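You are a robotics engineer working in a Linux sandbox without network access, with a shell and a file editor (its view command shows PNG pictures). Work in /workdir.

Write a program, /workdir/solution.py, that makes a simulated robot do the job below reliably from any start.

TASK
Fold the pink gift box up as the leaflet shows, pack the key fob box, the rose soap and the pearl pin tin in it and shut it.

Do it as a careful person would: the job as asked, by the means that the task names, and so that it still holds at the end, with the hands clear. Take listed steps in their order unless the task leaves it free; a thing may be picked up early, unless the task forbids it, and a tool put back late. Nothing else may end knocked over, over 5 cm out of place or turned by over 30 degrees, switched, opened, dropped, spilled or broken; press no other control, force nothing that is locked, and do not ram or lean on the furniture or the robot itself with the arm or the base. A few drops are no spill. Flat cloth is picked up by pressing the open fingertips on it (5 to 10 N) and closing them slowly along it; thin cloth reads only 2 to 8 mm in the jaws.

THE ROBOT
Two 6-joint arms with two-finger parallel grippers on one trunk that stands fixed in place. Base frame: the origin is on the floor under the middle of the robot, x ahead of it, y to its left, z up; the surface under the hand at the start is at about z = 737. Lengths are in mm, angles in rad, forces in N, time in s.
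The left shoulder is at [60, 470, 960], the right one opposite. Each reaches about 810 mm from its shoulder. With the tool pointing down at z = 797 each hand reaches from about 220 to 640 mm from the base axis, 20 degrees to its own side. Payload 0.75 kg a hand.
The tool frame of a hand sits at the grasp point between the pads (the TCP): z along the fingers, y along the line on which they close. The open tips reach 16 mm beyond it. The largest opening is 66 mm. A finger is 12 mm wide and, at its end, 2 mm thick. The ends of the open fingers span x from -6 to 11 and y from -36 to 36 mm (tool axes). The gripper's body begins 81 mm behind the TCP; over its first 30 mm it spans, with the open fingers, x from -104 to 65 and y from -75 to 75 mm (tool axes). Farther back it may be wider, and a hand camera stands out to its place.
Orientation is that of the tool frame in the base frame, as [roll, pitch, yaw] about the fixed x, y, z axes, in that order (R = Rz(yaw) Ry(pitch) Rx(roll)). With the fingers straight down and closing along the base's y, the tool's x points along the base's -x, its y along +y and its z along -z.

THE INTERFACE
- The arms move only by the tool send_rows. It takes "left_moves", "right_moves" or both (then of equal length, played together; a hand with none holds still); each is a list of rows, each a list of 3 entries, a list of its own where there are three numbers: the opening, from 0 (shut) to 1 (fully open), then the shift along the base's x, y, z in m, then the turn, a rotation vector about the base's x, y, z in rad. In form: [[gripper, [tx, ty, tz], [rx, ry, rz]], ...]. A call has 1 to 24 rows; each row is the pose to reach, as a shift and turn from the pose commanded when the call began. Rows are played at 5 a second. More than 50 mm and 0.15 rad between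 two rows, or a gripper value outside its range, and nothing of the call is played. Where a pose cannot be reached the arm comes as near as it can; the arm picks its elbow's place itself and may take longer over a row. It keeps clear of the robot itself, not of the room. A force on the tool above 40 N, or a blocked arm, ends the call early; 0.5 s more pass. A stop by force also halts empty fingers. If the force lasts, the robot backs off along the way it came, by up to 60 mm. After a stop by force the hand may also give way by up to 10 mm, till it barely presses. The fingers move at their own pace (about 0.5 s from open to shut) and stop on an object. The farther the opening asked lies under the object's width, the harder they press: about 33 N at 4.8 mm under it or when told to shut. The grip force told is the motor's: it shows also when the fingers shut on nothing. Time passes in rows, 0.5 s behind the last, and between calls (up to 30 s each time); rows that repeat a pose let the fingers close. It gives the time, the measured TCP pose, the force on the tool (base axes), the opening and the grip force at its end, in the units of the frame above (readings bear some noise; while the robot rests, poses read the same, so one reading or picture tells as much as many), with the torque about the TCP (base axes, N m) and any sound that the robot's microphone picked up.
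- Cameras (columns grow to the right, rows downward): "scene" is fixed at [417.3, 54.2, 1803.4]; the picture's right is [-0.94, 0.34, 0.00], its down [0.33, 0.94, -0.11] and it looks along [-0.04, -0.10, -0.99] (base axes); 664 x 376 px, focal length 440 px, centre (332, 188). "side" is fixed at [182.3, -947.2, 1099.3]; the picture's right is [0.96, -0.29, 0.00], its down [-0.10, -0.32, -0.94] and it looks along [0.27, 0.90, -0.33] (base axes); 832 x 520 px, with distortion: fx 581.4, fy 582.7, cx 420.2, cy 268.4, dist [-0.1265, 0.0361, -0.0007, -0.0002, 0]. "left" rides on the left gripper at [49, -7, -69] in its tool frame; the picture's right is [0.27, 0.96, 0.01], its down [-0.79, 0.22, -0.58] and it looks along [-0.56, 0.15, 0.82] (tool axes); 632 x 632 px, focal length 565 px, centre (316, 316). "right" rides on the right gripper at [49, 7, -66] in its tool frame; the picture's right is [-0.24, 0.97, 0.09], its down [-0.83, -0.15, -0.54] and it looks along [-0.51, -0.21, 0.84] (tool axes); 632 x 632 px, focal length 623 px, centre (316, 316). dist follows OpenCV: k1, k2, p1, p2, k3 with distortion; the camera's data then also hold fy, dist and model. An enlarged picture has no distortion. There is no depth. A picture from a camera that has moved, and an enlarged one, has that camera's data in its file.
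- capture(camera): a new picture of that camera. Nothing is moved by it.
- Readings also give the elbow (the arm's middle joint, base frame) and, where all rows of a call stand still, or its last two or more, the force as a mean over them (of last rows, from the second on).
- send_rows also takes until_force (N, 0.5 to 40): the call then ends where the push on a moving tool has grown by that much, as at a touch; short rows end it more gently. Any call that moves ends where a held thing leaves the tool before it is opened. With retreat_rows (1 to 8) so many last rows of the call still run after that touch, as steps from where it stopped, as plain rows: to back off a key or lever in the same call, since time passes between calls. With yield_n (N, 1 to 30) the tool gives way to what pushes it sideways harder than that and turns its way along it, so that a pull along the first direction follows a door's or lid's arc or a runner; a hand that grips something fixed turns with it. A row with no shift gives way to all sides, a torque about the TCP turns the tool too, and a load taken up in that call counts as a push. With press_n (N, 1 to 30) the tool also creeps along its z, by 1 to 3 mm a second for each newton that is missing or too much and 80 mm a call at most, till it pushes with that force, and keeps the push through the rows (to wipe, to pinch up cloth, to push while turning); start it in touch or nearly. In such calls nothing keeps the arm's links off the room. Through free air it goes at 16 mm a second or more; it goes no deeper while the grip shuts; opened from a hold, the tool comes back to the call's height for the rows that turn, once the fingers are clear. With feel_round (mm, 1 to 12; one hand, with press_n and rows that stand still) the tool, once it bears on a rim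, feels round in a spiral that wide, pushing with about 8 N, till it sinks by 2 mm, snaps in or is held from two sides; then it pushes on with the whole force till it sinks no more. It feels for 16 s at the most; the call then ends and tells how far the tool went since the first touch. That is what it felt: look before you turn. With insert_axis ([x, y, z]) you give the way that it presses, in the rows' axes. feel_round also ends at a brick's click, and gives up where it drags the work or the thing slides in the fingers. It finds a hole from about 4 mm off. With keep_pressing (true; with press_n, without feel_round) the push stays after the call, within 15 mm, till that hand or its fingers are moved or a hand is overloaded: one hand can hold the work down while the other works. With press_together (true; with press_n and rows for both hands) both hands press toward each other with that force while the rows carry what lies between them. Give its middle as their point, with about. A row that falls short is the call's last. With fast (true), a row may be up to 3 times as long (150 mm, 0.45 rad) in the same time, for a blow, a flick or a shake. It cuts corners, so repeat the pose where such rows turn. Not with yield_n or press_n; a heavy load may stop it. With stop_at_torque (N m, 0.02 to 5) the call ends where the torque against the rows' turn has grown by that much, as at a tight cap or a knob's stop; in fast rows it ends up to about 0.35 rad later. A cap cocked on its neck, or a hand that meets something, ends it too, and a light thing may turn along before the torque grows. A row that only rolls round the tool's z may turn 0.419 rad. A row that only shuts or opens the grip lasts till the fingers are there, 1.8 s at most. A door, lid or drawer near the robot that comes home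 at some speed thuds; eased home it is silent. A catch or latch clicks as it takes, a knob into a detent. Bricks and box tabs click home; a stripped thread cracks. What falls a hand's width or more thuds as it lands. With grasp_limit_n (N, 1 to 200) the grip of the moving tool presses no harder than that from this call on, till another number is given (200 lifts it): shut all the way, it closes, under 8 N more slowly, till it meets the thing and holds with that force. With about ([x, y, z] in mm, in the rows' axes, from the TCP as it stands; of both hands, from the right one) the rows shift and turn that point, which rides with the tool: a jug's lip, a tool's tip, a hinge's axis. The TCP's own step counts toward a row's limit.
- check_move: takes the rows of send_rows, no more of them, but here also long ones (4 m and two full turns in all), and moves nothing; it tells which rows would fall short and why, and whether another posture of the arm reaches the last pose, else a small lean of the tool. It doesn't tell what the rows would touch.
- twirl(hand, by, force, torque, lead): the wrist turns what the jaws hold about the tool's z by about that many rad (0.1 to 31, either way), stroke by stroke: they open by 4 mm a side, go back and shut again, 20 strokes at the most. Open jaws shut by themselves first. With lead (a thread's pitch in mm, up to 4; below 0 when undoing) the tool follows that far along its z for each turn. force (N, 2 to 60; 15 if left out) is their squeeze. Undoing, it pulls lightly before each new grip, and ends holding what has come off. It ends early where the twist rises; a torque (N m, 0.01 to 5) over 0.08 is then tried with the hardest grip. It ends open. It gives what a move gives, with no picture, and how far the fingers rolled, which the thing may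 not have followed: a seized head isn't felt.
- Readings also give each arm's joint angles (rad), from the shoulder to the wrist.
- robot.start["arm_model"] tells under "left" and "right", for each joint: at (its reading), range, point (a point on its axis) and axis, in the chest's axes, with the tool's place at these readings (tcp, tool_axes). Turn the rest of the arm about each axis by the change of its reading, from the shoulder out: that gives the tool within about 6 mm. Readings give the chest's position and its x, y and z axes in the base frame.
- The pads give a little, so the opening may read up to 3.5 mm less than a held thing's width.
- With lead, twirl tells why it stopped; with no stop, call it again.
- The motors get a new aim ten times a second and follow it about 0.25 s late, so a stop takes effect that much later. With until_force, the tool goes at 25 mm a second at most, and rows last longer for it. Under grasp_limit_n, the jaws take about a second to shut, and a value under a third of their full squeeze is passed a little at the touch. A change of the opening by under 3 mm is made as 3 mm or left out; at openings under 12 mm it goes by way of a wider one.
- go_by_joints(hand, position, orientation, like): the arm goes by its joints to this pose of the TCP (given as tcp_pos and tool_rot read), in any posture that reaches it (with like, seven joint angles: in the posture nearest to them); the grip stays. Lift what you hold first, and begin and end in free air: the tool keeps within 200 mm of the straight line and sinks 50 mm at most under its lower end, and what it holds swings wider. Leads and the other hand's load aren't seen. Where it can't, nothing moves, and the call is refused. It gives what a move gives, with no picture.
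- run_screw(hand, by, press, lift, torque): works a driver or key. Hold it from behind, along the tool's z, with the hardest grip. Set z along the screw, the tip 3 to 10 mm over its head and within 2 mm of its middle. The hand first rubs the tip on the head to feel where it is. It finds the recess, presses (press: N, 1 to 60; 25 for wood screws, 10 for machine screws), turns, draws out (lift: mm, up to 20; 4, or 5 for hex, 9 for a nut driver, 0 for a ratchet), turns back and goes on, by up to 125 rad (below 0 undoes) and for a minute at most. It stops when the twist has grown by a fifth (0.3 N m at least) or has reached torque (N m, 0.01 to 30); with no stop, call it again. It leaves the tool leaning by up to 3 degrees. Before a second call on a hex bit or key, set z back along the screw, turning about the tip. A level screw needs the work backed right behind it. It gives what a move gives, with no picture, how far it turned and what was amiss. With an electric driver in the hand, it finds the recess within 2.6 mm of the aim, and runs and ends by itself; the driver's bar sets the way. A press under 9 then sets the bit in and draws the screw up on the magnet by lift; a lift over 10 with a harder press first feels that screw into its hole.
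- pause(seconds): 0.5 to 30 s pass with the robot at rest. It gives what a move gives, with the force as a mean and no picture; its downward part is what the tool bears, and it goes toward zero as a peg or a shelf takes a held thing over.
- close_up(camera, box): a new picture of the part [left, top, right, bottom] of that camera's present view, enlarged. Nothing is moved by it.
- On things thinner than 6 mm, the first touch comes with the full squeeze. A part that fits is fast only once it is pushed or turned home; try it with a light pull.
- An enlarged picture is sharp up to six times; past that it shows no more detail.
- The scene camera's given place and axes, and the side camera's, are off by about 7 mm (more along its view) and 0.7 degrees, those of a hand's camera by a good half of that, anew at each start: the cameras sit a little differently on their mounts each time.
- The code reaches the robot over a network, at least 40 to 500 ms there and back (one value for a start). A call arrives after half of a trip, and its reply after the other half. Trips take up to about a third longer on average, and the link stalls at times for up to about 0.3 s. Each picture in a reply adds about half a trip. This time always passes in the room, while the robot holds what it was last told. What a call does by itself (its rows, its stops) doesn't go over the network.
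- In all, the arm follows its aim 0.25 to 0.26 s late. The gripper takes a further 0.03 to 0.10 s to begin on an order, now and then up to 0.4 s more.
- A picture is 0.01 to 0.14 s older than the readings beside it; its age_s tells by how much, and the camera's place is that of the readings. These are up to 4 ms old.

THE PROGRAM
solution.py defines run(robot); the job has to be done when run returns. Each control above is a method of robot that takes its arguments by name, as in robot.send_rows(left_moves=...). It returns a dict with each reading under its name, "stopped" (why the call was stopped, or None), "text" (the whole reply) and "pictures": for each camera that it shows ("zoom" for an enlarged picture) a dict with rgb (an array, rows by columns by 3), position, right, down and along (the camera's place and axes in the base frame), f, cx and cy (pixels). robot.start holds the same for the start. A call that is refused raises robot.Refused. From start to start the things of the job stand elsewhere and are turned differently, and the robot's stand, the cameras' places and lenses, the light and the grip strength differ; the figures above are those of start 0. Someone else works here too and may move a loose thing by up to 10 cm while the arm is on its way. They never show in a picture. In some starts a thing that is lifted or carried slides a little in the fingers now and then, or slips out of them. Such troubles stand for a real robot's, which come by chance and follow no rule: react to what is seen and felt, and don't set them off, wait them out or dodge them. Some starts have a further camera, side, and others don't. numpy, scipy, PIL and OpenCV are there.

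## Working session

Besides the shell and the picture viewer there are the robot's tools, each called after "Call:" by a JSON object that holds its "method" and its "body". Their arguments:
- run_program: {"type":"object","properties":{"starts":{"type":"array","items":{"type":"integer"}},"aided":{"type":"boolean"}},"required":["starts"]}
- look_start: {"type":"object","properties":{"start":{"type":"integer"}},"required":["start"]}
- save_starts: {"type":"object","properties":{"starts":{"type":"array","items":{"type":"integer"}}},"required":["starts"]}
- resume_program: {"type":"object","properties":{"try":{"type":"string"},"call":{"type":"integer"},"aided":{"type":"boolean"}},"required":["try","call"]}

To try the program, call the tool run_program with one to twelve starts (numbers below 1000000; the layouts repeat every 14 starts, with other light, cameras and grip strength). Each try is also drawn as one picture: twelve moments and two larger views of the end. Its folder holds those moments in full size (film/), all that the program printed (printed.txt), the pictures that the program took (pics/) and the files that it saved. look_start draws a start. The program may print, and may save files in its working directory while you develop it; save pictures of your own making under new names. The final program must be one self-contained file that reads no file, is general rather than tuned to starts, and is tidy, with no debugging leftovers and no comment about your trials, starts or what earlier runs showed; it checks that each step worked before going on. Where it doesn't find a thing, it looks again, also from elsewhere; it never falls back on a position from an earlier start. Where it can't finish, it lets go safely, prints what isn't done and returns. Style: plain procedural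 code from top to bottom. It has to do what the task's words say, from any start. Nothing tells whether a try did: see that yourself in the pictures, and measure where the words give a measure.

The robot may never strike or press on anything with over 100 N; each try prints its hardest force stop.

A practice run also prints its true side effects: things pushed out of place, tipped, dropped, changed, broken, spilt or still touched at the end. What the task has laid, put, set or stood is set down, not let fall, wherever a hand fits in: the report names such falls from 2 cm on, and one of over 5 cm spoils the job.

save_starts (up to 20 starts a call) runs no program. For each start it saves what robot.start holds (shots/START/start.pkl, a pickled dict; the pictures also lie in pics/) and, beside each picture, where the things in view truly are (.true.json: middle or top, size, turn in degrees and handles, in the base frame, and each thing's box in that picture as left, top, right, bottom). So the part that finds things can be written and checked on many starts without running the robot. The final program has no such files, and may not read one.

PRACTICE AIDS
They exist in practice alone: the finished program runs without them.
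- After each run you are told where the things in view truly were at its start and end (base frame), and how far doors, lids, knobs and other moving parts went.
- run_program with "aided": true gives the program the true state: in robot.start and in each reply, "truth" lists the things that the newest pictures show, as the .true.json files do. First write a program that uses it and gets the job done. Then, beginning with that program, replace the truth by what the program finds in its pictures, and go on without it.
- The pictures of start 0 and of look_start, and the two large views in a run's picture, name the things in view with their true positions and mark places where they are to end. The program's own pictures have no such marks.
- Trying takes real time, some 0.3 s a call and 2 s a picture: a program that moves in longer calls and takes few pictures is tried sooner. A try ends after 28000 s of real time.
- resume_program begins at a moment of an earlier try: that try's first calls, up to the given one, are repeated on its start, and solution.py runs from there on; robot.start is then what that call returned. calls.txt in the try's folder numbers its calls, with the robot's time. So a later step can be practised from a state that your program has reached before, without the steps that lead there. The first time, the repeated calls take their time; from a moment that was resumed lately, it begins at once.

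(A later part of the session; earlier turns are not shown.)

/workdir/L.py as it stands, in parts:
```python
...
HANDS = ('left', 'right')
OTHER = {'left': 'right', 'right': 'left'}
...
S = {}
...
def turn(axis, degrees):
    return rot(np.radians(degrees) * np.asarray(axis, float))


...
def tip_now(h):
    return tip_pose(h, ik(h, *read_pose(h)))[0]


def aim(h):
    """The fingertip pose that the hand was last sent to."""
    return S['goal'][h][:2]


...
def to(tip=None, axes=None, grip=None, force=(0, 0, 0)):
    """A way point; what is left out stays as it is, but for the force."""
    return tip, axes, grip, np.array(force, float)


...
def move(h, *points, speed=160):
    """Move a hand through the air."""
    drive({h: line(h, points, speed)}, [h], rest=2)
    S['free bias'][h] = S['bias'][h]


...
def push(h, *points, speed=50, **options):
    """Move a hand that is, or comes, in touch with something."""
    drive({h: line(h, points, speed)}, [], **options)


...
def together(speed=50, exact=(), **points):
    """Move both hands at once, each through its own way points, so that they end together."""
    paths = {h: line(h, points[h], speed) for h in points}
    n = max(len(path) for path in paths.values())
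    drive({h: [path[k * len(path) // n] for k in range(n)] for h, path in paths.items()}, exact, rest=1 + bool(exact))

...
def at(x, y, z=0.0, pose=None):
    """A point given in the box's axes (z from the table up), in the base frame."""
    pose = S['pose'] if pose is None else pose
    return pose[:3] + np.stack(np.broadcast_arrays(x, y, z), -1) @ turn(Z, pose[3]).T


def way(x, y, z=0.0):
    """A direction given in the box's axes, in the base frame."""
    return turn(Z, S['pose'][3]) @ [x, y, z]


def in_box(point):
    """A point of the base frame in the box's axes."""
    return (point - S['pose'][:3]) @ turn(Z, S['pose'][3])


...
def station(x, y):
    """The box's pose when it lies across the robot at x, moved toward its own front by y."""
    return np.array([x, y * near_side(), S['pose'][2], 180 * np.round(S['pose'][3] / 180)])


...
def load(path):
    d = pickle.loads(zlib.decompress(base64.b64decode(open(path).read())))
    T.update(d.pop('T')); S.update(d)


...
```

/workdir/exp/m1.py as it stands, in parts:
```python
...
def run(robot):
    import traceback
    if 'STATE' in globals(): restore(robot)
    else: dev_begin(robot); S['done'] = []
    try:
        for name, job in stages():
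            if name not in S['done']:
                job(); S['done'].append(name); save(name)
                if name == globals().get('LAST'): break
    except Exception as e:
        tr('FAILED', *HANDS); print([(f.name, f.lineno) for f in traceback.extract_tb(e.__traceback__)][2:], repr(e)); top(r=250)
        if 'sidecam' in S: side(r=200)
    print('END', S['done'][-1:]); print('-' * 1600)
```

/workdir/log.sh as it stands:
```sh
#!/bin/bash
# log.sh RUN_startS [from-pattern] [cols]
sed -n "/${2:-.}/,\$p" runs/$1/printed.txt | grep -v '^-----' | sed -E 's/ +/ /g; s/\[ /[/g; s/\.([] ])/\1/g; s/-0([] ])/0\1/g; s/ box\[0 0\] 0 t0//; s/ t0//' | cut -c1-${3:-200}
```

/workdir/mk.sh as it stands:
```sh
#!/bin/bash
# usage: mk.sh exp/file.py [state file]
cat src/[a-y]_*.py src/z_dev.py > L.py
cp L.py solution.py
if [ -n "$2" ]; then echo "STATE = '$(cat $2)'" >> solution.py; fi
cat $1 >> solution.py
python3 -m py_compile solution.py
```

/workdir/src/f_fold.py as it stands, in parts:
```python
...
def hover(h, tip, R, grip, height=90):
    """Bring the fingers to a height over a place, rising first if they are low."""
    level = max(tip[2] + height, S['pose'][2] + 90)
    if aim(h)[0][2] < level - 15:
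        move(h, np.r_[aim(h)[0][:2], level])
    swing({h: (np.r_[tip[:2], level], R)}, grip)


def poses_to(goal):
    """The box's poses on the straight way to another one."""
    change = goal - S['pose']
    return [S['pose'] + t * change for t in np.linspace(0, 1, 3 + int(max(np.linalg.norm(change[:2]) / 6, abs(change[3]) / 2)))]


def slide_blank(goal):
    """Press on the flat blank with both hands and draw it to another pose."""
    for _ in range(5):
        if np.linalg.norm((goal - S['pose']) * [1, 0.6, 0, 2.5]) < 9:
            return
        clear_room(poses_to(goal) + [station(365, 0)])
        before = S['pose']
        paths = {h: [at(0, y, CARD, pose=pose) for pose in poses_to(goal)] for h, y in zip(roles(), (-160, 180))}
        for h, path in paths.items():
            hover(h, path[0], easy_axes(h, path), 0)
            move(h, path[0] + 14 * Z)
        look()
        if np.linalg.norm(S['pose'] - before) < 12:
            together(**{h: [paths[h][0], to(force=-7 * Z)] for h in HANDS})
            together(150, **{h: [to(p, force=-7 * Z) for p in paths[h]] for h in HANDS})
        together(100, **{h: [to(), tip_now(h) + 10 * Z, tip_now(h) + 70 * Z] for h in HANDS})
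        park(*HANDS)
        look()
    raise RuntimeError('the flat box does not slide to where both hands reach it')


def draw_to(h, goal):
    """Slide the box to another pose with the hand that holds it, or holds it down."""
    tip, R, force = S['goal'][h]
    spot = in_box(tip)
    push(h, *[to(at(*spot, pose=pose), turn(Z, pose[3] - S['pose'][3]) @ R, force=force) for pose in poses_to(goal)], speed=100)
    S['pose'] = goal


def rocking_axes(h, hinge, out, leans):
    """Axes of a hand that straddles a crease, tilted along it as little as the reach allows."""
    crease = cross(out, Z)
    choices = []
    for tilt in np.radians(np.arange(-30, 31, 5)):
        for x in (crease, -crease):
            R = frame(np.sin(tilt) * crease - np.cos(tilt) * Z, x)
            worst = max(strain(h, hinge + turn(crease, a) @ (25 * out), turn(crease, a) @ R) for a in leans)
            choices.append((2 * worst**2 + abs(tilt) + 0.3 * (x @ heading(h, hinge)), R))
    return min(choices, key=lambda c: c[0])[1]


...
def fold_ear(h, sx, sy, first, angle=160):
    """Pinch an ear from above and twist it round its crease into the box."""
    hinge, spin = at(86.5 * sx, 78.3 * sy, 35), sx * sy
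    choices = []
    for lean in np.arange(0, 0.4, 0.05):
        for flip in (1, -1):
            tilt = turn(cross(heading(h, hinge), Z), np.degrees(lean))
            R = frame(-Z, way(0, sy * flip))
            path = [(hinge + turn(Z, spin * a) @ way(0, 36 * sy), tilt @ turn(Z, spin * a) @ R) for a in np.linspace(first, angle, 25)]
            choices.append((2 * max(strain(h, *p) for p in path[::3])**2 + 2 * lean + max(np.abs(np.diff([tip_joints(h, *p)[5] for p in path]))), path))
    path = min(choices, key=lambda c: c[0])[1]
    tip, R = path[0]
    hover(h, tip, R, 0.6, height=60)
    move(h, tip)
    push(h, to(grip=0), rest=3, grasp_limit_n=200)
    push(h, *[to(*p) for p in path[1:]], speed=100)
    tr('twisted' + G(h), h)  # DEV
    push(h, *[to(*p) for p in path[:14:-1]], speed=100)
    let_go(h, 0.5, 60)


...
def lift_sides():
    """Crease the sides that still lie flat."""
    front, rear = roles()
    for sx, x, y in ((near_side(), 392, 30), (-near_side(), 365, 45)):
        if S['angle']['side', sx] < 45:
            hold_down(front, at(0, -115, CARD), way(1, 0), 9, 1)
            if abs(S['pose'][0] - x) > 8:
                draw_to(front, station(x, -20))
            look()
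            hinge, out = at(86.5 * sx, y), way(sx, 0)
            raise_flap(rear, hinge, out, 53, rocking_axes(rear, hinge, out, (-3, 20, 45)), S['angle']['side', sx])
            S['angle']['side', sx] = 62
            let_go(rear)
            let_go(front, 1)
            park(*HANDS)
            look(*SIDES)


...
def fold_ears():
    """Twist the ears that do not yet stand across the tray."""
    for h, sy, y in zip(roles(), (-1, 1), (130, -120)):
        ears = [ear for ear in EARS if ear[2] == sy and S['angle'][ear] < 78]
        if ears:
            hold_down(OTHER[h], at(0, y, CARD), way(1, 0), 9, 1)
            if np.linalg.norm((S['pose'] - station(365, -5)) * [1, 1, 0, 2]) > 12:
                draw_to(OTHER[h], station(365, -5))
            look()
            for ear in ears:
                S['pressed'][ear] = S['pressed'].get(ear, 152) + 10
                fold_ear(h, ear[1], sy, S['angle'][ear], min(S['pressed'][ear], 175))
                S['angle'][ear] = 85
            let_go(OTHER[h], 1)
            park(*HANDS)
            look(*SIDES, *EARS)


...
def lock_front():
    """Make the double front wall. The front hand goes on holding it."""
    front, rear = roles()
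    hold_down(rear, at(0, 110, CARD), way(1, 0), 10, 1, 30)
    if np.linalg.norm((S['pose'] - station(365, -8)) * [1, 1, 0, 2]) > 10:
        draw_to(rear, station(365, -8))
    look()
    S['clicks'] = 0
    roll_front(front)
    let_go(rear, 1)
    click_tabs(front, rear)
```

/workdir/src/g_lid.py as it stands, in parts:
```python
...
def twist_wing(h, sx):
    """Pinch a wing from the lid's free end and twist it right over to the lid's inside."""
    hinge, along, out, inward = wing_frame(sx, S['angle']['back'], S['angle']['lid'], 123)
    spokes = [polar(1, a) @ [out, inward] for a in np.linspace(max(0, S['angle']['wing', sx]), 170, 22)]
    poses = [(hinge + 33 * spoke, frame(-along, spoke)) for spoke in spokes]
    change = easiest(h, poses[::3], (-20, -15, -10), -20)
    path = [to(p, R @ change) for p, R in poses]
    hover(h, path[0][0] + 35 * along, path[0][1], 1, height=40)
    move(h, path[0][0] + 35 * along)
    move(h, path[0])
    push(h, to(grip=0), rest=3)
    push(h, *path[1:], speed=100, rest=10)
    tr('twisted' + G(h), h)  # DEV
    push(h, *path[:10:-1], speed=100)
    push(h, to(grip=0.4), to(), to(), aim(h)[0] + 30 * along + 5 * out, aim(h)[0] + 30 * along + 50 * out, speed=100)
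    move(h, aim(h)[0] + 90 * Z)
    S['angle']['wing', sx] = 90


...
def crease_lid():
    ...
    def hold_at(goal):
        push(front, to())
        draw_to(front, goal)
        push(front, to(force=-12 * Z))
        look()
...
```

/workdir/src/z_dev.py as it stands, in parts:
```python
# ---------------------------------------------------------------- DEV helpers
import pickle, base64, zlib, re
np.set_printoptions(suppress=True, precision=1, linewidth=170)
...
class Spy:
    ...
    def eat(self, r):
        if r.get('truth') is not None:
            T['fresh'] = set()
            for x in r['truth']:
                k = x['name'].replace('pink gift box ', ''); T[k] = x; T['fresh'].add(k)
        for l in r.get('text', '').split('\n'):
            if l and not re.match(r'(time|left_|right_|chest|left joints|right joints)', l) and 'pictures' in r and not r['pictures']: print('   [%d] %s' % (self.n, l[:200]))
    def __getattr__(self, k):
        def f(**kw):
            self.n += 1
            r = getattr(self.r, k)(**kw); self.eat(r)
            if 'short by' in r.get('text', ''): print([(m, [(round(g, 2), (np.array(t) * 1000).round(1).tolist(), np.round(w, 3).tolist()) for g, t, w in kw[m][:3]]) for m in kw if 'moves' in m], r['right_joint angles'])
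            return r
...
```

Call:
{"method": "run_program", "body": {"starts": [18,14], "aided": true}}

```text
start 18: the program ran to its end; ended at 424 s after 211 calls; force stops 0; side effects: order box front is still touched; order box right back ear is still touched; picture: runs/070_start18/film.png
truly, at the start (base frame, mm): pink gift box middle [395.0, -13.0, 735.0], turned -179.0 degrees; key fob box middle [404.0, 385.0, 743.0], turned 174.0 degrees; pink gift box inside top [395.0, -15.0, 737.0], turned -179.0 degrees; rose soap middle [523.0, 276.0, 743.0], turned -164.0 degrees; pearl pin tin middle [252.0, 241.0, 743.0], turned 58.0 degrees; pink gift box right side middle [282.0, -16.0, 735.0], turned to -0.0 degrees (shut 90.0, open 0.0); pink gift box inner wall middle [391.0, 154.0, 735.0], turned to -0.0 degrees (shut 90.0, open 0.0); pink gift box right back ear middle [284.0, -123.0, 735.0], turned to 0.0 degrees (shut 90.0, open 0.0); pink gift box right front ear middle [280.0, 92.0, 735.0], turned to -0.0 degrees (shut 90.0, open 0.0); pink gift box back wall middle [397.0, -121.0, 735.0], turned to -0.0 degrees (shut 90.0, open 0.0); pink gift box wall top middle [392.0, 125.0, 735.0], turned to -0.0 degrees (shut 90.0, open 0.0); pink gift box front wall middle [393.0, 95.0, 735.0], turned to -0.0 degrees (shut 90.0, open 0.0); pink gift box right lid wing middle [297.0, -230.0, 735.0], turned to 0.0 degrees (shut 90.0, open 0.0); pink gift box left side middle [508.0, -11.0, 735.0], turned to -0.0 degrees (shut 90.0, open 0.0); pink gift box lid middle [399.0, -224.0, 735.0], turned to 0.0 degrees (shut 90.0, open 0.0); pink gift box left back ear middle [510.0, -118.0, 735.0], turned to 0.0 degrees (shut 90.0, open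 0.0)
truly, at the end (base frame, mm): pink gift box middle [370.0, 1.0, 735.0], turned 177.0 degrees; key fob box middle [404.0, 385.0, 743.0], turned 174.0 degrees; pink gift box inside top [370.0, -1.0, 737.0], turned 177.0 degrees; rose soap middle [523.0, 276.0, 743.0], turned -164.0 degrees; pearl pin tin middle [252.0, 241.0, 743.0], turned 58.0 degrees; pink gift box wall top middle [378.0, 139.0, 735.0], turned to 1.2 degrees (shut 90.0, open 0.0); pink gift box right back ear middle [265.0, -98.0, 761.0], turned to -25.4 degrees (shut 90.0, open 0.0); pink gift box front wall middle [376.0, 109.0, 735.0], turned to -0.0 degrees (shut 90.0, open 0.0); pink gift box inner wall middle [380.0, 168.0, 736.0], turned to 0.0 degrees (shut 90.0, open 0.0); pink gift box right front ear middle [317.0, 85.0, 762.0], turned to 83.7 degrees (shut 90.0, open 0.0); pink gift box left front ear middle [431.0, 78.0, 761.0], turned to 86.2 degrees (shut 90.0, open 0.0); pink gift box right lid wing middle [256.0, -208.0, 735.0], turned to 0.2 degrees (shut 90.0, open 0.0); pink gift box back wall middle [364.0, -107.0, 735.0], turned to 0.0 degrees (shut 90.0, open 0.0); pink gift box right side middle [283.0, 6.0, 762.0], turned to 88.3 degrees (shut 90.0, open 0.0); pink gift box lid middle [358.0, -210.0, 735.0], turned to -0.0 degrees (shut 90.0, open 0.0); pink gift box left side middle [456.0, -4.0, 762.0], turned to 91.9 degrees (shut 90.0, open 0.0)
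truly, parts that move: pink gift box right side turns from 90 (shut) to 0 (open) degrees: -0 at the start, -0 to 157.1 on the way, 88.3 at the end; pink gift box inner wall turns from 90 (shut) to 0 (open) degrees: -0 at the start, -0 to -0 on the way, 0 at the end; pink gift box right back ear turns from 90 (shut) to 0 (open) degrees: 0 at the start, -54.7 to 0 on the way, -25.4 at the end; pink gift box right front ear turns from 90 (shut) to 0 (open) degrees: -0 at the start, -54.6 to 157 on the way, 83.7 at the end; pink gift box back wall turns from 90 (shut) to 0 (open) degrees: -0 at the start, -5.3 to 0.3 on the way, 0 at the end; pink gift box wall top turns from 90 (shut) to 0 (open) degrees: -0 at the start, -0 to 1.3 on the way, 1.2 at the end; pink gift box front wall turns from 90 (shut) to 0 (open) degrees: -0 at the start, -1.4 to 1.3 on the way, -0 at the end; pink gift box right lid wing turns from 90 (shut) to 0 (open) degrees: 0 at the start, 0 to 0.2 on the way, 0.2 at the end
.7, 2.2, 0.1], [-0.003, -0.002, 0.069]), (0.0, [3.5, 4.3, 0.1], [-0.006, -0.004, 0.138]), (0.0, [4.5, 7.0, 0.2], [-0.009, -0.007, 0.208])])] [1.086, 0.51, 0.0, 1.827, -0.024, 0.799, -3.047]
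   [209] right hand out of reach, approached as far as the arm can: row 2 (row 2: joint 6 at its end (1 is at the shoulder); short by 2.0 mm and 0.105 rad)
[('right_moves', [(0.0, [-1.8, 2.1, 0.0], [-0.003, -0.002, 0.069]), (0.0, [-3.6, 4.2, 0.0], [-0.006, -0.004, 0.138]), (0.0, [-5.7, 6.0, 0.1], [-0.008, -0.006, 0.208])])] [1.094, 0.51, 0.0, 1.827, -0.049, 0.801, -3.047]
[209] FAILED Ls=92 Rs=88 Lfe=86 Rbe=-26 bw=0 lid=-0 box[1. 1.] 1 t0 | l [   2.2 -125.3    4.5] e[-10.9  -9.8  -0.2] F[-8. -0. 13.] | r [105.  113.2  35.6] e[0. 0. 0.] F[ 4. 10. 11.]
[('repeat', 1674), ('fold_ears', 976), ('fold_ear', 899), ('push', 234), ('drive', 194)] RuntimeError('a move was stopped: out of reach')
END ['sides']
----------------------------------------------------------------------------------------------------------------------------------------------------------------------------------------------------------------------------------------------------------------------------------------------------------------------------------------------------------------------------------------------------------------------------------------------------------------------------------------------------------------------------------------------------------------------------------------------------------------------------------------------------------------------------------------------------------------------------------------------------------------------------------------------------------------------------------------------------------------------------------------------------------------------------------------------------------------------------------------------------------------------------------------------------------------------------------------------------------------------------------------------------------------------------------------------------------------------------------------------------------------------------------------------------------------------------------------------------------------------------------------------------------------------------------------------------------------------------------------------------------------------------------------------------------------------------------------------------------------------------------------------------------------

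start 14: the program ran to its end; ended at 494 s after 216 calls; force stops 0; side effects: order box back is still touched; order box lid is still touched; order box right front ear is still touched; picture: runs/070_start14/film.png
truly, at the start (base frame, mm): pink gift box middle [371.0, -136.0, 738.0], turned 165.0 degrees; key fob box middle [333.0, 129.0, 747.0], turned -150.0 degrees; pink gift box inside top [371.0, -138.0, 740.0], turned 165.0 degrees; rose soap middle [409.0, 252.0, 747.0], turned 127.0 degrees; pearl pin tin middle [434.0, 153.0, 746.0], turned -42.0 degrees; pink gift box inner wall middle [415.0, 26.0, 738.0], turned to -0.0 degrees (shut 90.0, open 0.0); pink gift box right side middle [262.0, -106.0, 738.0], turned to -0.0 degrees (shut 90.0, open 0.0); pink gift box wall top middle [407.0, -3.0, 738.0], turned to -0.0 degrees (shut 90.0, open 0.0); pink gift box right back ear middle [234.0, -210.0, 738.0], turned to 0.0 degrees (shut 90.0, open 0.0); pink gift box right front ear middle [290.0, -3.0, 738.0], turned to -0.0 degrees (shut 90.0, open 0.0); pink gift box front wall middle [399.0, -32.0, 738.0], turned to -0.0 degrees (shut 90.0, open 0.0); pink gift box back wall middle [343.0, -241.0, 738.0], turned to -0.0 degrees (shut 90.0, open 0.0); pink gift box right lid wing middle [216.0, -316.0, 738.0], turned to 0.0 degrees (shut 90.0, open 0.0); pink gift box left front ear middle [508.0, -62.0, 738.0], turned to -0.0 degrees (shut 90.0, open 0.0); pink gift box lid middle [316.0, -340.0, 738.0], turned to 0.0 degrees (shut 90.0, open 0.0); pink gift box left side middle [480.0, -166.0, 738.0], turned to -0.0 degrees (shut 90.0, open 0.0)
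truly, at the end (base frame, mm): pink gift box middle [374.0, -17.0, 738.0], turned -178.0 degrees; key fob box middle [295.0, 292.0, 747.0], turned -151.0 degrees; pink gift box inside top [374.0, -18.0, 740.0], turned -178.0 degrees; rose soap middle [409.0, 252.0, 747.0], turned 127.0 degrees; pearl pin tin middle [488.0, 225.0, 746.0], turned -33.0 degrees; pink gift box right front ear middle [269.0, 83.0, 765.0], turned to -30.9 degrees (shut 90.0, open 0.0); pink gift box back wall middle [379.0, -125.0, 738.0], turned to -0.0 degrees (shut 90.0, open 0.0); pink gift box lid middle [383.0, -228.0, 738.0], turned to 0.0 degrees (shut 90.0, open 0.0); pink gift box right back ear middle [276.0, -123.0, 765.0], turned to -32.7 degrees (shut 90.0, open 0.0); pink gift box left back ear middle [481.0, -115.0, 765.0], turned to -35.1 degrees (shut 90.0, open 0.0); pink gift box right side middle [288.0, -20.0, 765.0], turned to 90.6 degrees (shut 90.0, open 0.0); pink gift box front wall middle [370.0, 92.0, 738.0], turned to -0.0 degrees (shut 90.0, open 0.0); pink gift box wall top middle [369.0, 121.0, 738.0], turned to 0.7 degrees (shut 90.0, open 0.0); pink gift box right lid wing middle [280.0, -235.0, 738.0], turned to 0.1 degrees (shut 90.0, open 0.0); pink gift box inner wall middle [368.0, 151.0, 739.0], turned to 0.0 degrees (shut 90.0, open 0.0); pink gift box left lid wing middle [485.0, -227.0, 738.0], turned to 0.1 degrees (shut 90.0, open 0.0)
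truly, parts that move: pink gift box inner wall turns from 90 (shut) to 0 (open) degrees: -0 at the start, -0 to 0.1 on the way, 0 at the end; pink gift box right side turns from 90 (shut) to 0 (open) degrees: -0 at the start, -0 to 158.3 on the way, 90.6 at the end; pink gift box wall top turns from 90 (shut) to 0 (open) degrees: -0 at the start, -0.1 to 1.1 on the way, 0.7 at the end; pink gift box right back ear turns from 90 (shut) to 0 (open) degrees: 0 at the start, -59.3 to 0 on the way, -32.7 at the end; pink gift box right front ear turns from 90 (shut) to 0 (open) degrees: -0 at the start, -59.1 to -0 on the way, -30.9 at the end; pink gift box front wall turns from 90 (shut) to 0 (open) degrees: -0 at the start, -1.3 to 0.9 on the way, -0 at the end; pink gift box back wall turns from 90 (shut) to 0 (open) degrees: -0 at the start, -1.3 to 0.3 on the way, -0 at the end; pink gift box right lid wing turns from 90 (shut) to 0 (open) degrees: 0 at the start, 0 to 0.1 on the way, 0.1 at the end
 LOOK [378 -18 182] moved [2 1 0] err [-0  1  1] Rs 90(~91) Ls 92(~92) Rfe -34(~-33) Lfe -36(~-35) Rbe -32(~-33) Lbe -34(~-35)
SAVED sides call 202
[208] LOOK [378 -17 182] moved [ 13 -12   2] err [-0  1  1]
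   [214] left hand out of reach, approached as far as the arm can: row 2 (row 2: joint 6 at its end (1 is at the shoulder); short by 5.0 mm and 0.07 rad)
[('left_moves', [(0.0, [4.5, 1.5, 2.7], [-0.012, -0.005, -0.066]), (0.0, [7.3, 2.3, 4.6], [-0.021, -0.008, -0.132]), (0.0, [11.2, 1.1, 2.9], [-0.027, -0.009, -0.208])])] [0.745, 0.611, 0.0, 1.778, 0.171, 0.646, 2.14]
[214] FAILED Ls=92 Lfe=-35 Lbe=-35 box[-0.  1.] -1 t0 | l [ 104.9 -110.8   34.6] e[0. 0. 0.] F[ 0. -0.  1.] | r [  1.9 132.3   4.8] e[-14.4  15.1   1. ] F[-6.  3. 19.]
[('repeat', 1674), ('fold_ears', 976), ('fold_ear', 899), ('push', 234), ('drive', 194)] RuntimeError('a move was stopped: out of reach')
END ['sides']
----------------------------------------------------------------------------------------------------------------------------------------------------------------------------------------------------------------------------------------------------------------------------------------------------------------------------------------------------------------------------------------------------------------------------------------------------------------------------------------------------------------------------------------------------------------------------------------------------------------------------------------------------------------------------------------------------------------------------------------------------------------------------------------------------------------------------------------------------------------------------------------------------------------------------------------------------------------------------------------------------------------------------------------------------------------------------------------------------------------------------------------------------------------------------------------------------------------------------------------------------------------------------------------------------------------------------------------------------------------------------------------------------------------------------------------------------------------------------------------------------------------------------------------------------------------------------------------------------------------------------------------------------------------
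```

```bash
cd /workdir; ./log.sh 070_start14 | head -60; ./log.sh 070_start18 '\[81\]' | head -32; python3 -c "
import pickle
a=pickle.load(open('shots/0/start.pkl','rb'))['arm_model']['left']
print([ (k,[j['range'] for j in v]) for k,v in a.items() if k=='joints'] or a)"
```

```text
{'left': (6, 2), 'right': (5, 2)} 1.3257117095322428
pose [373.2 -137.3 737.8 164.1] true [371 -136 738 165] [737.0, 740.0]
SAVED cal call 33
 rose soap score 0.96 at [415 251] fit [11 11]
 pearl pin tin score 0.79 at [441 154] fit [-1 -1]
 key fob box score 0.87 at [339 128] fit [5 6]
[40] LOOK [372 -137 164] moved [-1 0 0] err [-1 0 0]
 plan pearl pin tin left cost 0.01 tilt 0 spin 10 []
 pearl pin tin score 0.88 at [443 149] fit [0 1] moved [2.1 -4.9] 0
[47] held 50.8/13 box[-1 0] 0 | l [9.1 -293.9 5 ] e[-1 0.4 1 ] F[3 -1 2]
[50] down 50.8/13 box[-1 0] 0 | l [-22.3 -378.2 5 ] e[0.9 -0.5 2 ] F[5 -2 10]
 pearl pin tin score 0.78 at [495 226] fit [-1 -1]
 plan key fob box left cost 0.29 tilt 10 spin 0 []
 key fob box score 0.90 at [340 129] fit [5 2] moved [1.8 1.7] -0
[62] held 45.2/12 box[-1 0] 0 | l [103.5 -248.2 4.1] e[0.1 -0.7 -0.8] F[1 -1 4]
[65] down 45.2/13 box[-1 0] 0 | l [182.6 -394.8 4.1] e[1.4 -0.4 0.2] F[1 -1 11]
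 key fob box score 0.90 at [302 292] fit [6 9]
[76] LOOK [372 -137 164] moved [0 0 0] err [-1 0 0]
[82] LOOK [400 -44 179] moved [28 93 15] err [0 -1 1]
[87] LOOK [400 -44 179] moved [0 0 0] err [0 0 1]
[92] LOOK [397 -35 180] moved [-4 9 1] err [0 1 0]
SAVED slid call 92
[97] LOOK [397 -34 180] moved [0 1 0] err [0 0 0]
[108] rocked 42 50.2/14 Rs=44 | r [103.7 30 22.7] e[6.1 0 2.3] F[13 18 30]
[117] rocked 42 46.2/14 Rs=63 box[-1 -1] 0 | r [101 30.2 21.6] e[5 0.2 3.5] F[14 18 28]
[120] pinch 2.0/28 Rs=87 box[-1 -1] 0 | r [84.8 29.3 5.2] e[10 -0.7 1.4] F[11 13 21]
[127] LOOK [398 -33 180] moved [2 1 0] err [-1 0 0] Rs 63(~62) Ls 2(~0)
[133] LOOK [380 -17 182] moved [15 3 2] err [-1 0 0]
[144] rocked 42 50.0/13 Ls=44 Rs=62 box[2 1] -1 | r [-102.4 49.2 23.1] e[-6.7 4.2 3.4] F[1 3 25]
[153] rocked 42 45.7/13 Ls=63 box[2 0] -1 | r [-101.3 45.9 22.2] e[-1.5 0.9 3.8] F[-3 -1 14]
[156] pinch 2.0/28 Ls=88 box[6 1] -2 | r [-79.5 48.4 5.7] e[-8.7 3.4 1.5] F[-9 -6 5]
[163] LOOK [376 -18 182] moved [-5 0 -1] err [0 1 0] Rs 63(~62) Ls 62(~62)
[165] LOOK [376 -17 182] moved [0 0 0] err [0 1 0] Rs 63(~62) Ls 62(~62)
SAVED lifted call 165
[170] LOOK [376 -18 182] moved [0 -1 0] err [-1 0 0]
[183] pressed 161 155 Ls=62 Rs=158 Rfe=-59 Rbe=-59 box[-2 -1] 1 | r [43.9 23 21.5] e[0 -2 2.7] F[12 9 22]
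[197] pressed 165 154 Ls=160 Rs=91 Lfe=-65 Rfe=-33 Lbe=-65 Rbe=-33 box[-2 -1] 1 | r [-45.7 23 21.5] e[-3 -2 5.7] F[-5 1 27]
[202] LOOK [378 -18 182] moved [2 1 0] err [0 1 1] Rs 90(~91) Ls 92(~92) Rfe -34(~-33) Lfe -36(~-35) Rbe -32(~-33) Lbe -34(~-35)
SAVED sides call 202
[208] LOOK [378 -17 182] moved [13 -12 2] err [0 1 1]
 [214] left hand out of reach, approached as far as the arm can: row 2 (row 2: joint 6 at its end (1 is at the shoulder); short by 5.0 mm and 0.07 rad)
[('left_moves', [(0.0, [4.5, 1.5, 2.7], [-0.012, -0.005, -0.066]), (0.0, [7.3, 2.3, 4.6], [-0.021, -0.008, -0.132]), (0.0, [11.2, 1.1, 2.9], [-0.027, -0.009, -0.208])])] [0.745, 0.611, 0.0, 1.778, 0.1
[214] FAILED Ls=92 Lfe=-35 Lbe=-35 box[0 1] -1 | l [104.9 -110.8 34.6] e[0 0 0] F[0 0 1] | r [1.9 132.3 4.8] e[-14.4 15.1 1 ] F[-6 3 19]
[('repeat', 1674), ('fold_ears', 976), ('fold_ear', 899), ('push', 234), ('drive', 194)] RuntimeError('a move was stopped: out of reach')
END ['sides']
{'at': [0.73862, 0.24941, 0.0, 1.46677, -0.0007, 1.44286, 0.73513], 'range': [[-3.05433, 3.05433], [-1.81514, 1.22173], [0.0, 0.0], [0.03491, 3.10669], [-3.05433, 3.05433], [-1.8326, 2.19911], [-3.05433, 3.05433]], 'point': [[60.0, 470.0, -48.0], [60.0, 470.0, 0.0], [60.0, 470.0, 0.0], [157.4, 381.3, 276.0], [303.7, 248.1, 247.1], [376.9, 181.5, 232.6], [375.6, 182.8, 127.8]], 'axis': [[0.0, 0.0, -1.0], [0.6732, 0.7394, 0.0], [0.0, 0.0, 0.0], [0.6732, 0.7394, 0.0], [-0.7316, 0.6661, 0.1448], [0.6733, 0.7394, 0.0006], [0.0125, -0.0122, 0.9998]], 'slides': [False, False, False, False, False, False, False], 'tcp': [374.5, 183.9, 32.9], 'tool_axes': [[-0.9999, 0.0026, 0.0117], [0.0028, 0.9999, 0.0122], [-0.0117, 0.0122, -0.9999]]}
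```

```bash
cd /workdir && ls -l --time-style=full-iso runs/070_start1[48]/*.state | awk '{print $7,$9}'; python3 - <<'E'
s=open('src/f_fold.py').read()
s=s.replace('''            together(150, **{h: [to(p, force=-7 * Z) for p in paths[h]] for h in HANDS})
''','''            draw_to(goal, *HANDS)
''')
a=s.index('def draw_to'); b=s.index('def rocking_axes')
s=s[:a]+s[b:]
s=s.replace('def slide_blank','''def draw_to(goal, *hands):
    """Slide the box to another pose with the hand that holds it, or with the hands that hold it down."""
    paths, ends = {}, {}
    for h in hands:
        tip, R, force = S['goal'][h]
        spot = in_box(np.r_[tip_now(h)[:2], tip[2]])
        paths[h] = [to(at(*spot, pose=pose), turn(Z, (pose[3] - S['pose'][3]) * (len(hands) == 1)) @ R, force=force) for pose in poses_to(goal)]
        ends[h] = paths[h][-1][0]
    together(120, **paths)
    for _ in range(2):
        together(**{h: [to(aim(h)[0] + (ends[h] - tip_now(h)) * [1, 1, 0], force=S['goal'][h][2])] for h in hands})
    together(**{h: [to(np.r_[tip_now(h)[:2], ends[h][2]], force=S['goal'][h][2])] for h in hands})
    S['pose'] = goal


def slide_blank''')
s=s.replace("draw_to(front, station(x, -20))","draw_to(station(x, -20), front)").replace("draw_to(OTHER[h], station(365, -5))","draw_to(station(365, -5), OTHER[h])").replace("draw_to(rear, station(365, -8))","draw_to(station(365, -8), rear)")
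s=s.replace("for a in np.linspace(first, angle, 25)]","for a in np.linspace(max(first, 15), angle, 22)]")
s=s.replace('''    tip, R = path[0]
    hover(h, tip, R, 0.6, height=60)
    move(h, tip)
    push(h, to(grip=0), rest=3, grasp_limit_n=200)''','''    tip = hinge + turn(Z, spin * first) @ way(0, 36 * sy)
    hover(h, tip, path[0][1], 0.8, height=60)
    move(h, tip)
    push(h, path[0][0], to(grip=0), rest=3, grasp_limit_n=200)''').replace("path[:14:-1]","path[:10:-1]")
open('src/f_fold.py','w').write(s)
s=open('src/g_lid.py').read()
s=s.replace("draw_to(front, goal)","draw_to(goal, front)")
open('src/g_lid.py','w').write(s)
s=open('src/z_dev.py').read()
s=s.replace("import pickle,","import time, pickle,").replace("T = {}\n","T = {}\nSPENT = {}\n")
s=s.replace("            r = getattr(self.r, k)(**kw); self.eat(r)\n","            t = time.time(); r = getattr(self.r, k)(**kw); self.eat(r); SPENT[k] = SPENT.get(k, 0) + time.time() - t\n")
import re
s=re.sub(r"            if 'short by' in r.get.*\n","",s)
open('src/z_dev.py','w').write(s)
s=open('exp/m1.py').read()
s=s.replace("print('END', S['done'][-1:]); print('-' * 1600)","print('END', S['done'][-1:], {k: round(v) for k, v in SPENT.items()}, round(time.process_time())); print(' ' * 3000, '.')")
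open('exp/m1.py','w').write(s)
E
./mk.sh exp/m1.py runs/070_start18/sides.state; grep SAVED runs/070_start18/printed.txt; ls -la runs/070_start18/*.state
```

```text
21:41:55.019476677 runs/070_start14/cal.state
21:45:57.395485535 runs/070_start14/lifted.state
21:47:00.155487829 runs/070_start14/sides.state
21:43:15.411479615 runs/070_start14/slid.state
21:41:37.631476041 runs/070_start18/cal.state
21:44:37.563482618 runs/070_start18/lifted.state
21:45:32.935484641 runs/070_start18/sides.state
21:41:41.511476183 runs/070_start18/slid.state
SAVED cal call 32
SAVED slid call 39
SAVED lifted call 129
SAVED sides call 167
-rw-r--r-- 1 agent agent 19968 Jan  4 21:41 runs/070_start18/cal.state
-rw-r--r-- 1 agent agent 21100 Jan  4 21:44 runs/070_start18/lifted.state
-rw-r--r-- 1 agent agent 21136 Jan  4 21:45 runs/070_start18/sides.state
-rw-r--r-- 1 agent agent 20716 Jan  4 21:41 runs/070_start18/slid.state
```

```bash
cd /workdir && ./mk.sh exp/m1.py
```

```text
(no output)
```

Call:
{"method": "run_program", "body": {"starts": [18,9,7,1], "aided": true}}

```text
start 18: the program ran to its end; ended at 365 s after 190 calls; force stops 1, the hardest at 40 N; side effects: order box back is still touched; order box lid is still touched; order box left front ear is still touched; picture: runs/071_start18/film.png
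truly, at the start (base frame, mm): pink gift box middle [395.0, -13.0, 735.0], turned -179.0 degrees; key fob box middle [404.0, 385.0, 743.0], turned 174.0 degrees; pink gift box inside top [395.0, -15.0, 737.0], turned -179.0 degrees; rose soap middle [523.0, 276.0, 743.0], turned -164.0 degrees; pearl pin tin middle [252.0, 241.0, 743.0], turned 58.0 degrees; pink gift box right side middle [282.0, -16.0, 735.0], turned to -0.0 degrees (shut 90.0, open 0.0); pink gift box inner wall middle [391.0, 154.0, 735.0], turned to -0.0 degrees (shut 90.0, open 0.0); pink gift box right back ear middle [284.0, -123.0, 735.0], turned to 0.0 degrees (shut 90.0, open 0.0); pink gift box right front ear middle [280.0, 92.0, 735.0], turned to -0.0 degrees (shut 90.0, open 0.0); pink gift box back wall middle [397.0, -121.0, 735.0], turned to -0.0 degrees (shut 90.0, open 0.0); pink gift box wall top middle [392.0, 125.0, 735.0], turned to -0.0 degrees (shut 90.0, open 0.0); pink gift box front wall middle [393.0, 95.0, 735.0], turned to -0.0 degrees (shut 90.0, open 0.0); pink gift box right lid wing middle [297.0, -230.0, 735.0], turned to 0.0 degrees (shut 90.0, open 0.0); pink gift box left side middle [508.0, -11.0, 735.0], turned to -0.0 degrees (shut 90.0, open 0.0); pink gift box lid middle [399.0, -224.0, 735.0], turned to 0.0 degrees (shut 90.0, open 0.0); pink gift box left back ear middle [510.0, -118.0, 735.0], turned to 0.0 degrees (shut 90.0, open 0.0)
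truly, at the end (base frame, mm): pink gift box middle [370.0, -7.0, 737.0], turned -180.0 degrees; key fob box middle [404.0, 385.0, 743.0], turned 174.0 degrees; pink gift box inside top [370.0, -9.0, 739.0], turned -180.0 degrees; rose soap middle [523.0, 276.0, 743.0], turned -164.0 degrees; pearl pin tin middle [252.0, 241.0, 743.0], turned 58.0 degrees; pink gift box left front ear middle [430.0, 58.0, 762.0], turned to 119.2 degrees (shut 90.0, open 0.0); pink gift box back wall middle [371.0, -115.0, 737.0], turned to -6.0 degrees (shut 90.0, open 0.0); pink gift box left side middle [456.0, -6.0, 764.0], turned to 90.8 degrees (shut 90.0, open 0.0); pink gift box lid middle [372.0, -218.0, 735.0], turned to 4.6 degrees (shut 90.0, open 0.0); pink gift box front wall middle [369.0, 101.0, 735.0], turned to 1.5 degrees (shut 90.0, open 0.0); pink gift box wall top middle [369.0, 131.0, 735.0], turned to 1.2 degrees (shut 90.0, open 0.0); pink gift box right back ear middle [270.0, -111.0, 766.0], turned to -28.1 degrees (shut 90.0, open 0.0); pink gift box left back ear middle [474.0, -108.0, 767.0], turned to -34.4 degrees (shut 90.0, open 0.0); pink gift box right front ear middle [312.0, 74.0, 762.0], turned to 84.2 degrees (shut 90.0, open 0.0); pink gift box inner wall middle [369.0, 160.0, 736.0], turned to -0.0 degrees (shut 90.0, open 0.0); pink gift box right lid wing middle [269.0, -222.0, 735.0], turned to 0.5 degrees (shut 90.0, open 0.0)
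truly, parts that move: pink gift box right side turns from 90 (shut) to 0 (open) degrees: -0 at the start, -0 to 157.2 on the way, 89.5 at the end; pink gift box inner wall turns from 90 (shut) to 0 (open) degrees: -0 at the start, -0 to -0 on the way, -0 at the end; pink gift box right back ear turns from 90 (shut) to 0 (open) degrees: 0 at the start, -55 to 0 on the way, -28.1 at the end; pink gift box right front ear turns from 90 (shut) to 0 (open) degrees: -0 at the start, -54.7 to 158.1 on the way, 84.2 at the end; pink gift box back wall turns from 90 (shut) to 0 (open) degrees: -0 at the start, -6 to 0.4 on the way, -6 at the end; pink gift box wall top turns from 90 (shut) to 0 (open) degrees: -0 at the start, -0 to 1.3 on the way, 1.2 at the end; pink gift box front wall turns from 90 (shut) to 0 (open) degrees: -0 at the start, -1.6 to 1.5 on the way, 1.5 at the end; pink gift box right lid wing turns from 90 (shut) to 0 (open) degrees: 0 at the start, 0 to 0.5 on the way, 0.5 at the end
                                                                                                                                                                                                                                                                                                                                                                                                                                                                                                                                                                                                                                                                                                                                                                                                                                                                                                                                                                                                                                                                                                                                                                                                                                                                                                                                                                                                                                         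                                                                                                                                                                                                                                                                                                                                                                                                                                                                                                                                                                                                                                                                                                                                                                                                                                                                                                                                                                                                                                                                                                                                                         .

start 9: the program ran to its end; ended at 1188 s after 535 calls; force stops 0; side effects: none; picture: runs/071_start9/film.png
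truly, at the start (base frame, mm): pink gift box middle [404.0, -90.0, 733.0], turned 17.0 degrees; key fob box middle [476.0, 358.0, 741.0], turned -176.0 degrees; pink gift box inside top [404.0, -88.0, 735.0], turned 17.0 degrees; rose soap middle [387.0, 352.0, 742.0], turned -89.0 degrees; pearl pin tin middle [265.0, 401.0, 741.0], turned 35.0 degrees; pink gift box lid flap middle [311.0, 205.0, 733.0], turned to 0.0 degrees (shut 90.0, open 0.0); pink gift box left back ear middle [264.0, -21.0, 733.0], turned to 0.0 degrees (shut 90.0, open 0.0); pink gift box left side middle [296.0, -124.0, 733.0], turned to -0.0 degrees (shut 90.0, open 0.0); pink gift box back wall middle [372.0, 13.0, 733.0], turned to -0.0 degrees (shut 90.0, open 0.0); pink gift box lid middle [341.0, 112.0, 733.0], turned to 0.0 degrees (shut 90.0, open 0.0); pink gift box right lid wing middle [438.0, 146.0, 733.0], turned to 0.0 degrees (shut 90.0, open 0.0); pink gift box left lid wing middle [242.0, 84.0, 733.0], turned to 0.0 degrees (shut 90.0, open 0.0); pink gift box left front ear middle [329.0, -226.0, 733.0], turned to -0.0 degrees (shut 90.0, open 0.0); pink gift box right back ear middle [480.0, 47.0, 733.0], turned to 0.0 degrees (shut 90.0, open 0.0); pink gift box front wall middle [437.0, -193.0, 733.0], turned to -0.0 degrees (shut 90.0, open 0.0); pink gift box right side middle [512.0, -56.0, 733.0], turned to -0.0 degrees (shut 90.0, open 0.0)
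truly, at the end (base frame, mm): pink gift box middle [354.0, -22.0, 733.0], turned 1.0 degrees; key fob box middle [453.0, 332.0, 741.0], turned -176.0 degrees; pink gift box inside top [354.0, -20.0, 735.0], turned 1.0 degrees; rose soap middle [357.0, 431.0, 742.0], turned -58.0 degrees; pearl pin tin middle [265.0, 401.0, 741.0], turned 35.0 degrees; grey plug middle [340.0, -465.0, 738.0], turned 1.0 degrees
truly, parts that move: pink gift box lid flap turns from 90 (shut) to 0 (open) degrees: 0 at the start, -20.9 to 89.9 on the way, 48.9 at the end; pink gift box left back ear turns from 90 (shut) to 0 (open) degrees: 0 at the start, -34.9 to 154.8 on the way, 85.7 at the end; pink gift box left side turns from 90 (shut) to 0 (open) degrees: -0 at the start, -0 to 151.8 on the way, 89.8 at the end; pink gift box back wall turns from 90 (shut) to 0 (open) degrees: -0 at the start, -8 to 40.4 on the way, 36.5 at the end; pink gift box lid turns from 90 (shut) to 0 (open) degrees: 0 at the start, -0.9 to 45.1 on the way, 22.2 at the end; pink gift box right lid wing turns from 90 (shut) to 0 (open) degrees: 0 at the start, -0.8 to 153.7 on the way, 87.6 at the end; pink gift box left lid wing turns from 90 (shut) to 0 (open) degrees: 0 at the start, 0 to 150.7 on the way, 87.2 at the end; pink gift box left front ear turns from 90 (shut) to 0 (open) degrees: -0 at the start, -36.7 to 154.8 on the way, 89.6 at the end
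                                                                                                                                                                                                                                                                                                                                                                                                                                                                                                                                                                                                                                                                                                                                                                                                                                                                                                                                                                                                                                                                                                                                                                                                                                                                                                                                                                                                                                                                                                                                                                                                                                                                                                                                                                                                                                                                                                                                                                                                                                                                                                                                                                                                                                                                                                                                                                                                                                                                                                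                                                                                                  .

start 7: the program ran to its end; ended at 188 s after 101 calls; force stops 1, the hardest at 57 N; side effects: order box lid is still touched; picture: runs/071_start7/film.png
truly, at the start (base frame, mm): pink gift box middle [326.0, -194.0, 737.0], turned 157.0 degrees; key fob box middle [377.0, 89.0, 746.0], turned 172.0 degrees; pink gift box inside top [325.0, -196.0, 738.0], turned 157.0 degrees; rose soap middle [537.0, -26.0, 745.0], turned 16.0 degrees; pearl pin tin middle [529.0, -186.0, 745.0], turned 82.0 degrees; pink gift box left back ear middle [387.0, -337.0, 737.0], turned to 0.0 degrees (shut 90.0, open 0.0); pink gift box left side middle [430.0, -238.0, 737.0], turned to -0.0 degrees (shut 90.0, open 0.0); pink gift box back wall middle [283.0, -294.0, 737.0], turned to -0.0 degrees (shut 90.0, open 0.0); pink gift box left lid wing middle [336.0, -432.0, 737.0], turned to 0.0 degrees (shut 90.0, open 0.0); pink gift box left front ear middle [472.0, -139.0, 737.0], turned to -0.0 degrees (shut 90.0, open 0.0); box leaflet middle [521.0, -542.0, 868.0], turned -131.0 degrees; pink gift box lid middle [243.0, -388.0, 737.0], turned to 0.0 degrees (shut 90.0, open 0.0); pink gift box front wall middle [368.0, -94.0, 737.0], turned to -0.0 degrees (shut 90.0, open 0.0); pink gift box right front ear middle [264.0, -51.0, 737.0], turned to -0.0 degrees (shut 90.0, open 0.0); pink gift box wall top middle [380.0, -67.0, 737.0], turned to -0.0 degrees (shut 90.0, open 0.0); pink gift box right back ear middle [180.0, -249.0, 737.0], turned to 0.0 degrees (shut 90.0, open 0.0)
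truly, at the end (base frame, mm): pink gift box middle [331.0, -175.0, 737.0], turned 160.0 degrees; key fob box middle [491.0, 246.0, 746.0], turned 172.0 degrees; pink gift box inside top [330.0, -177.0, 738.0], turned 160.0 degrees; rose soap middle [574.0, -277.0, 745.0], turned -43.0 degrees; pearl pin tin middle [334.0, -531.0, 745.0], turned 121.0 degrees; pink gift box inner wall middle [388.0, -18.0, 737.0], turned to 0.1 degrees (shut 90.0, open 0.0); pink gift box wall top middle [378.0, -45.0, 737.0], turned to -0.1 degrees (shut 90.0, open 0.0); pink gift box lid middle [259.0, -374.0, 737.0], turned to 0.0 degrees (shut 90.0, open 0.0); pink gift box front wall middle [368.0, -73.0, 737.0], turned to 0.0 degrees (shut 90.0, open 0.0); pink gift box back wall middle [294.0, -277.0, 737.0], turned to -0.1 degrees (shut 90.0, open 0.0); pink gift box left lid wing middle [354.0, -412.0, 737.0], turned to 0.2 degrees (shut 90.0, open 0.0); pink gift box right lid wing middle [161.0, -342.0, 737.0], turned to 0.2 degrees (shut 90.0, open 0.0); pink gift box right front ear middle [262.0, -35.0, 737.0], turned to 0.0 degrees (shut 90.0, open 0.0); pink gift box left front ear middle [474.0, -113.0, 737.0], turned to 0.0 degrees (shut 90.0, open 0.0); pink gift box left back ear middle [400.0, -315.0, 737.0], turned to 0.0 degrees (shut 90.0, open 0.0); pink gift box lid flap middle [225.0, -466.0, 737.0], turned to 0.0 degrees (shut 90.0, open 0.0)
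truly, parts that move: pink gift box left back ear turns from 90 (shut) to 0 (open) degrees: 0 at the start, 0 to 0 on the way, 0 at the end; pink gift box left side turns from 90 (shut) to 0 (open) degrees: -0 at the start, -0 to -0 on the way, -0 at the end; pink gift box back wall turns from 90 (shut) to 0 (open) degrees: -0 at the start, -0.1 to -0 on the way, -0.1 at the end; pink gift box left lid wing turns from 90 (shut) to 0 (open) degrees: 0 at the start, 0 to 0.2 on the way, 0.2 at the end; pink gift box left front ear turns from 90 (shut) to 0 (open) degrees: -0 at the start, -0 to -0 on the way, 0 at the end; pink gift box lid turns from 90 (shut) to 0 (open) degrees: 0 at the start, 0 to 0 on the way, 0 at the end; pink gift box front wall turns from 90 (shut) to 0 (open) degrees: -0 at the start, -0 to -0 on the way, 0 at the end; pink gift box right front ear turns from 90 (shut) to 0 (open) degrees: -0 at the start, -0 to -0 on the way, 0 at the end
                                                                                                                                                                                                                                                                                                                                                                                                                                                                                                                                                                                                                                                                                                                                                                                                                                                                                                                                                                                                                                                                                                                                                                                                                                                                                                                                                                                                                                                                          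                                                                                                                                                                                                                                                                                                                                                                                                                                                                                                                                                                                                                                                                                                                                                                                                                                                                                                                                                                                                                                                                                                                        .

start 1: the program ran to its end; ended at 494 s after 217 calls; force stops 1, the hardest at 43 N; side effects: order box front is still touched; order box left side is still touched; picture: runs/071_start1/film.png
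truly, at the start (base frame, mm): pink gift box middle [478.0, -113.0, 735.0], turned 180.0 degrees; key fob box middle [354.0, 151.0, 743.0], turned 136.0 degrees; pink gift box inside top [478.0, -115.0, 737.0], turned 180.0 degrees; rose soap middle [444.0, 217.0, 743.0], turned -172.0 degrees; pearl pin tin middle [528.0, 192.0, 744.0], turned 138.0 degrees; pink gift box right side middle [365.0, -113.0, 735.0], turned to -0.0 degrees (shut 90.0, open 0.0); pink gift box inner wall middle [478.0, 55.0, 735.0], turned to -0.0 degrees (shut 90.0, open 0.0); pink gift box right front ear middle [365.0, -5.0, 735.0], turned to -0.0 degrees (shut 90.0, open 0.0); pink gift box wall top middle [478.0, 25.0, 735.0], turned to -0.0 degrees (shut 90.0, open 0.0); pink gift box right back ear middle [364.0, -220.0, 735.0], turned to 0.0 degrees (shut 90.0, open 0.0); pink gift box front wall middle [478.0, -5.0, 735.0], turned to -0.0 degrees (shut 90.0, open 0.0); pink gift box back wall middle [477.0, -221.0, 735.0], turned to -0.0 degrees (shut 90.0, open 0.0); pink gift box right lid wing middle [375.0, -327.0, 735.0], turned to 0.0 degrees (shut 90.0, open 0.0); pink gift box left front ear middle [591.0, -6.0, 735.0], turned to -0.0 degrees (shut 90.0, open 0.0); pink gift box left side middle [591.0, -113.0, 735.0], turned to -0.0 degrees (shut 90.0, open 0.0); pink gift box lid middle [477.0, -324.0, 735.0], turned to 0.0 degrees (shut 90.0, open 0.0)
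truly, at the end (base frame, mm): pink gift box middle [376.0, -16.0, 735.0], turned -177.0 degrees; key fob box middle [328.0, 272.0, 743.0], turned 136.0 degrees; pink gift box inside top [376.0, -18.0, 737.0], turned -177.0 degrees; rose soap middle [447.0, 258.0, 743.0], turned -172.0 degrees; pearl pin tin middle [528.0, 192.0, 744.0], turned 138.0 degrees; pink gift box front wall middle [371.0, 92.0, 735.0], turned to -0.0 degrees (shut 90.0, open 0.0); pink gift box wall top middle [370.0, 122.0, 735.0], turned to 0.8 degrees (shut 90.0, open 0.0); pink gift box inner wall middle [368.0, 151.0, 736.0], turned to 0.0 degrees (shut 90.0, open 0.0); pink gift box left side middle [440.0, -13.0, 749.0], turned to 148.3 degrees (shut 90.0, open 0.0); pink gift box left front ear middle [443.0, 91.0, 761.0], turned to -29.2 degrees (shut 90.0, open 0.0); pink gift box left back ear middle [453.0, -116.0, 762.0], turned to -29.6 degrees (shut 90.0, open 0.0); pink gift box right front ear middle [278.0, 86.0, 761.0], turned to -10.4 degrees (shut 90.0, open 0.0); pink gift box back wall middle [381.0, -124.0, 735.0], turned to 0.0 degrees (shut 90.0, open 0.0); pink gift box right side middle [288.0, -21.0, 762.0], turned to 86.4 degrees (shut 90.0, open 0.0); pink gift box right back ear middle [288.0, -128.0, 761.0], turned to -10.2 degrees (shut 90.0, open 0.0); pink gift box lid middle [386.0, -227.0, 735.0], turned to -0.0 degrees (shut 90.0, open 0.0)
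truly, parts that move: pink gift box right side turns from 90 (shut) to 0 (open) degrees: -0 at the start, -0 to 148.8 on the way, 86.4 at the end; pink gift box inner wall turns from 90 (shut) to 0 (open) degrees: -0 at the start, -0 to 0.1 on the way, 0 at the end; pink gift box right front ear turns from 90 (shut) to 0 (open) degrees: -0 at the start, -28.6 to -0 on the way, -10.4 at the end; pink gift box wall top turns from 90 (shut) to 0 (open) degrees: -0 at the start, -0.1 to 3.1 on the way, 0.8 at the end; pink gift box right back ear turns from 90 (shut) to 0 (open) degrees: 0 at the start, -27.9 to 0 on the way, -10.2 at the end; pink gift box front wall turns from 90 (shut) to 0 (open) degrees: -0 at the start, -4.1 to 1.3 on the way, -0 at the end; pink gift box back wall turns from 90 (shut) to 0 (open) degrees: -0 at the start, -1.5 to 1 on the way, 0 at the end; pink gift box right lid wing turns from 90 (shut) to 0 (open) degrees: 0 at the start, 0 to 0.1 on the way, 0.1 at the end
                                                                                                                                                                                                                                                                                                                                                                                                                                                                                                                                                                                                                                                                                                                                                                                                                                                                                                                                                                                                                                                                                                                                                                                                                                                                                                                                                                                                                                         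                                                                                                                                                                                                                                                                                                                                                                                                                                                                                                                                                                                                                                                                                                                                                                                                                                                                                                                                                                                                                                                                                                                                                         .
```

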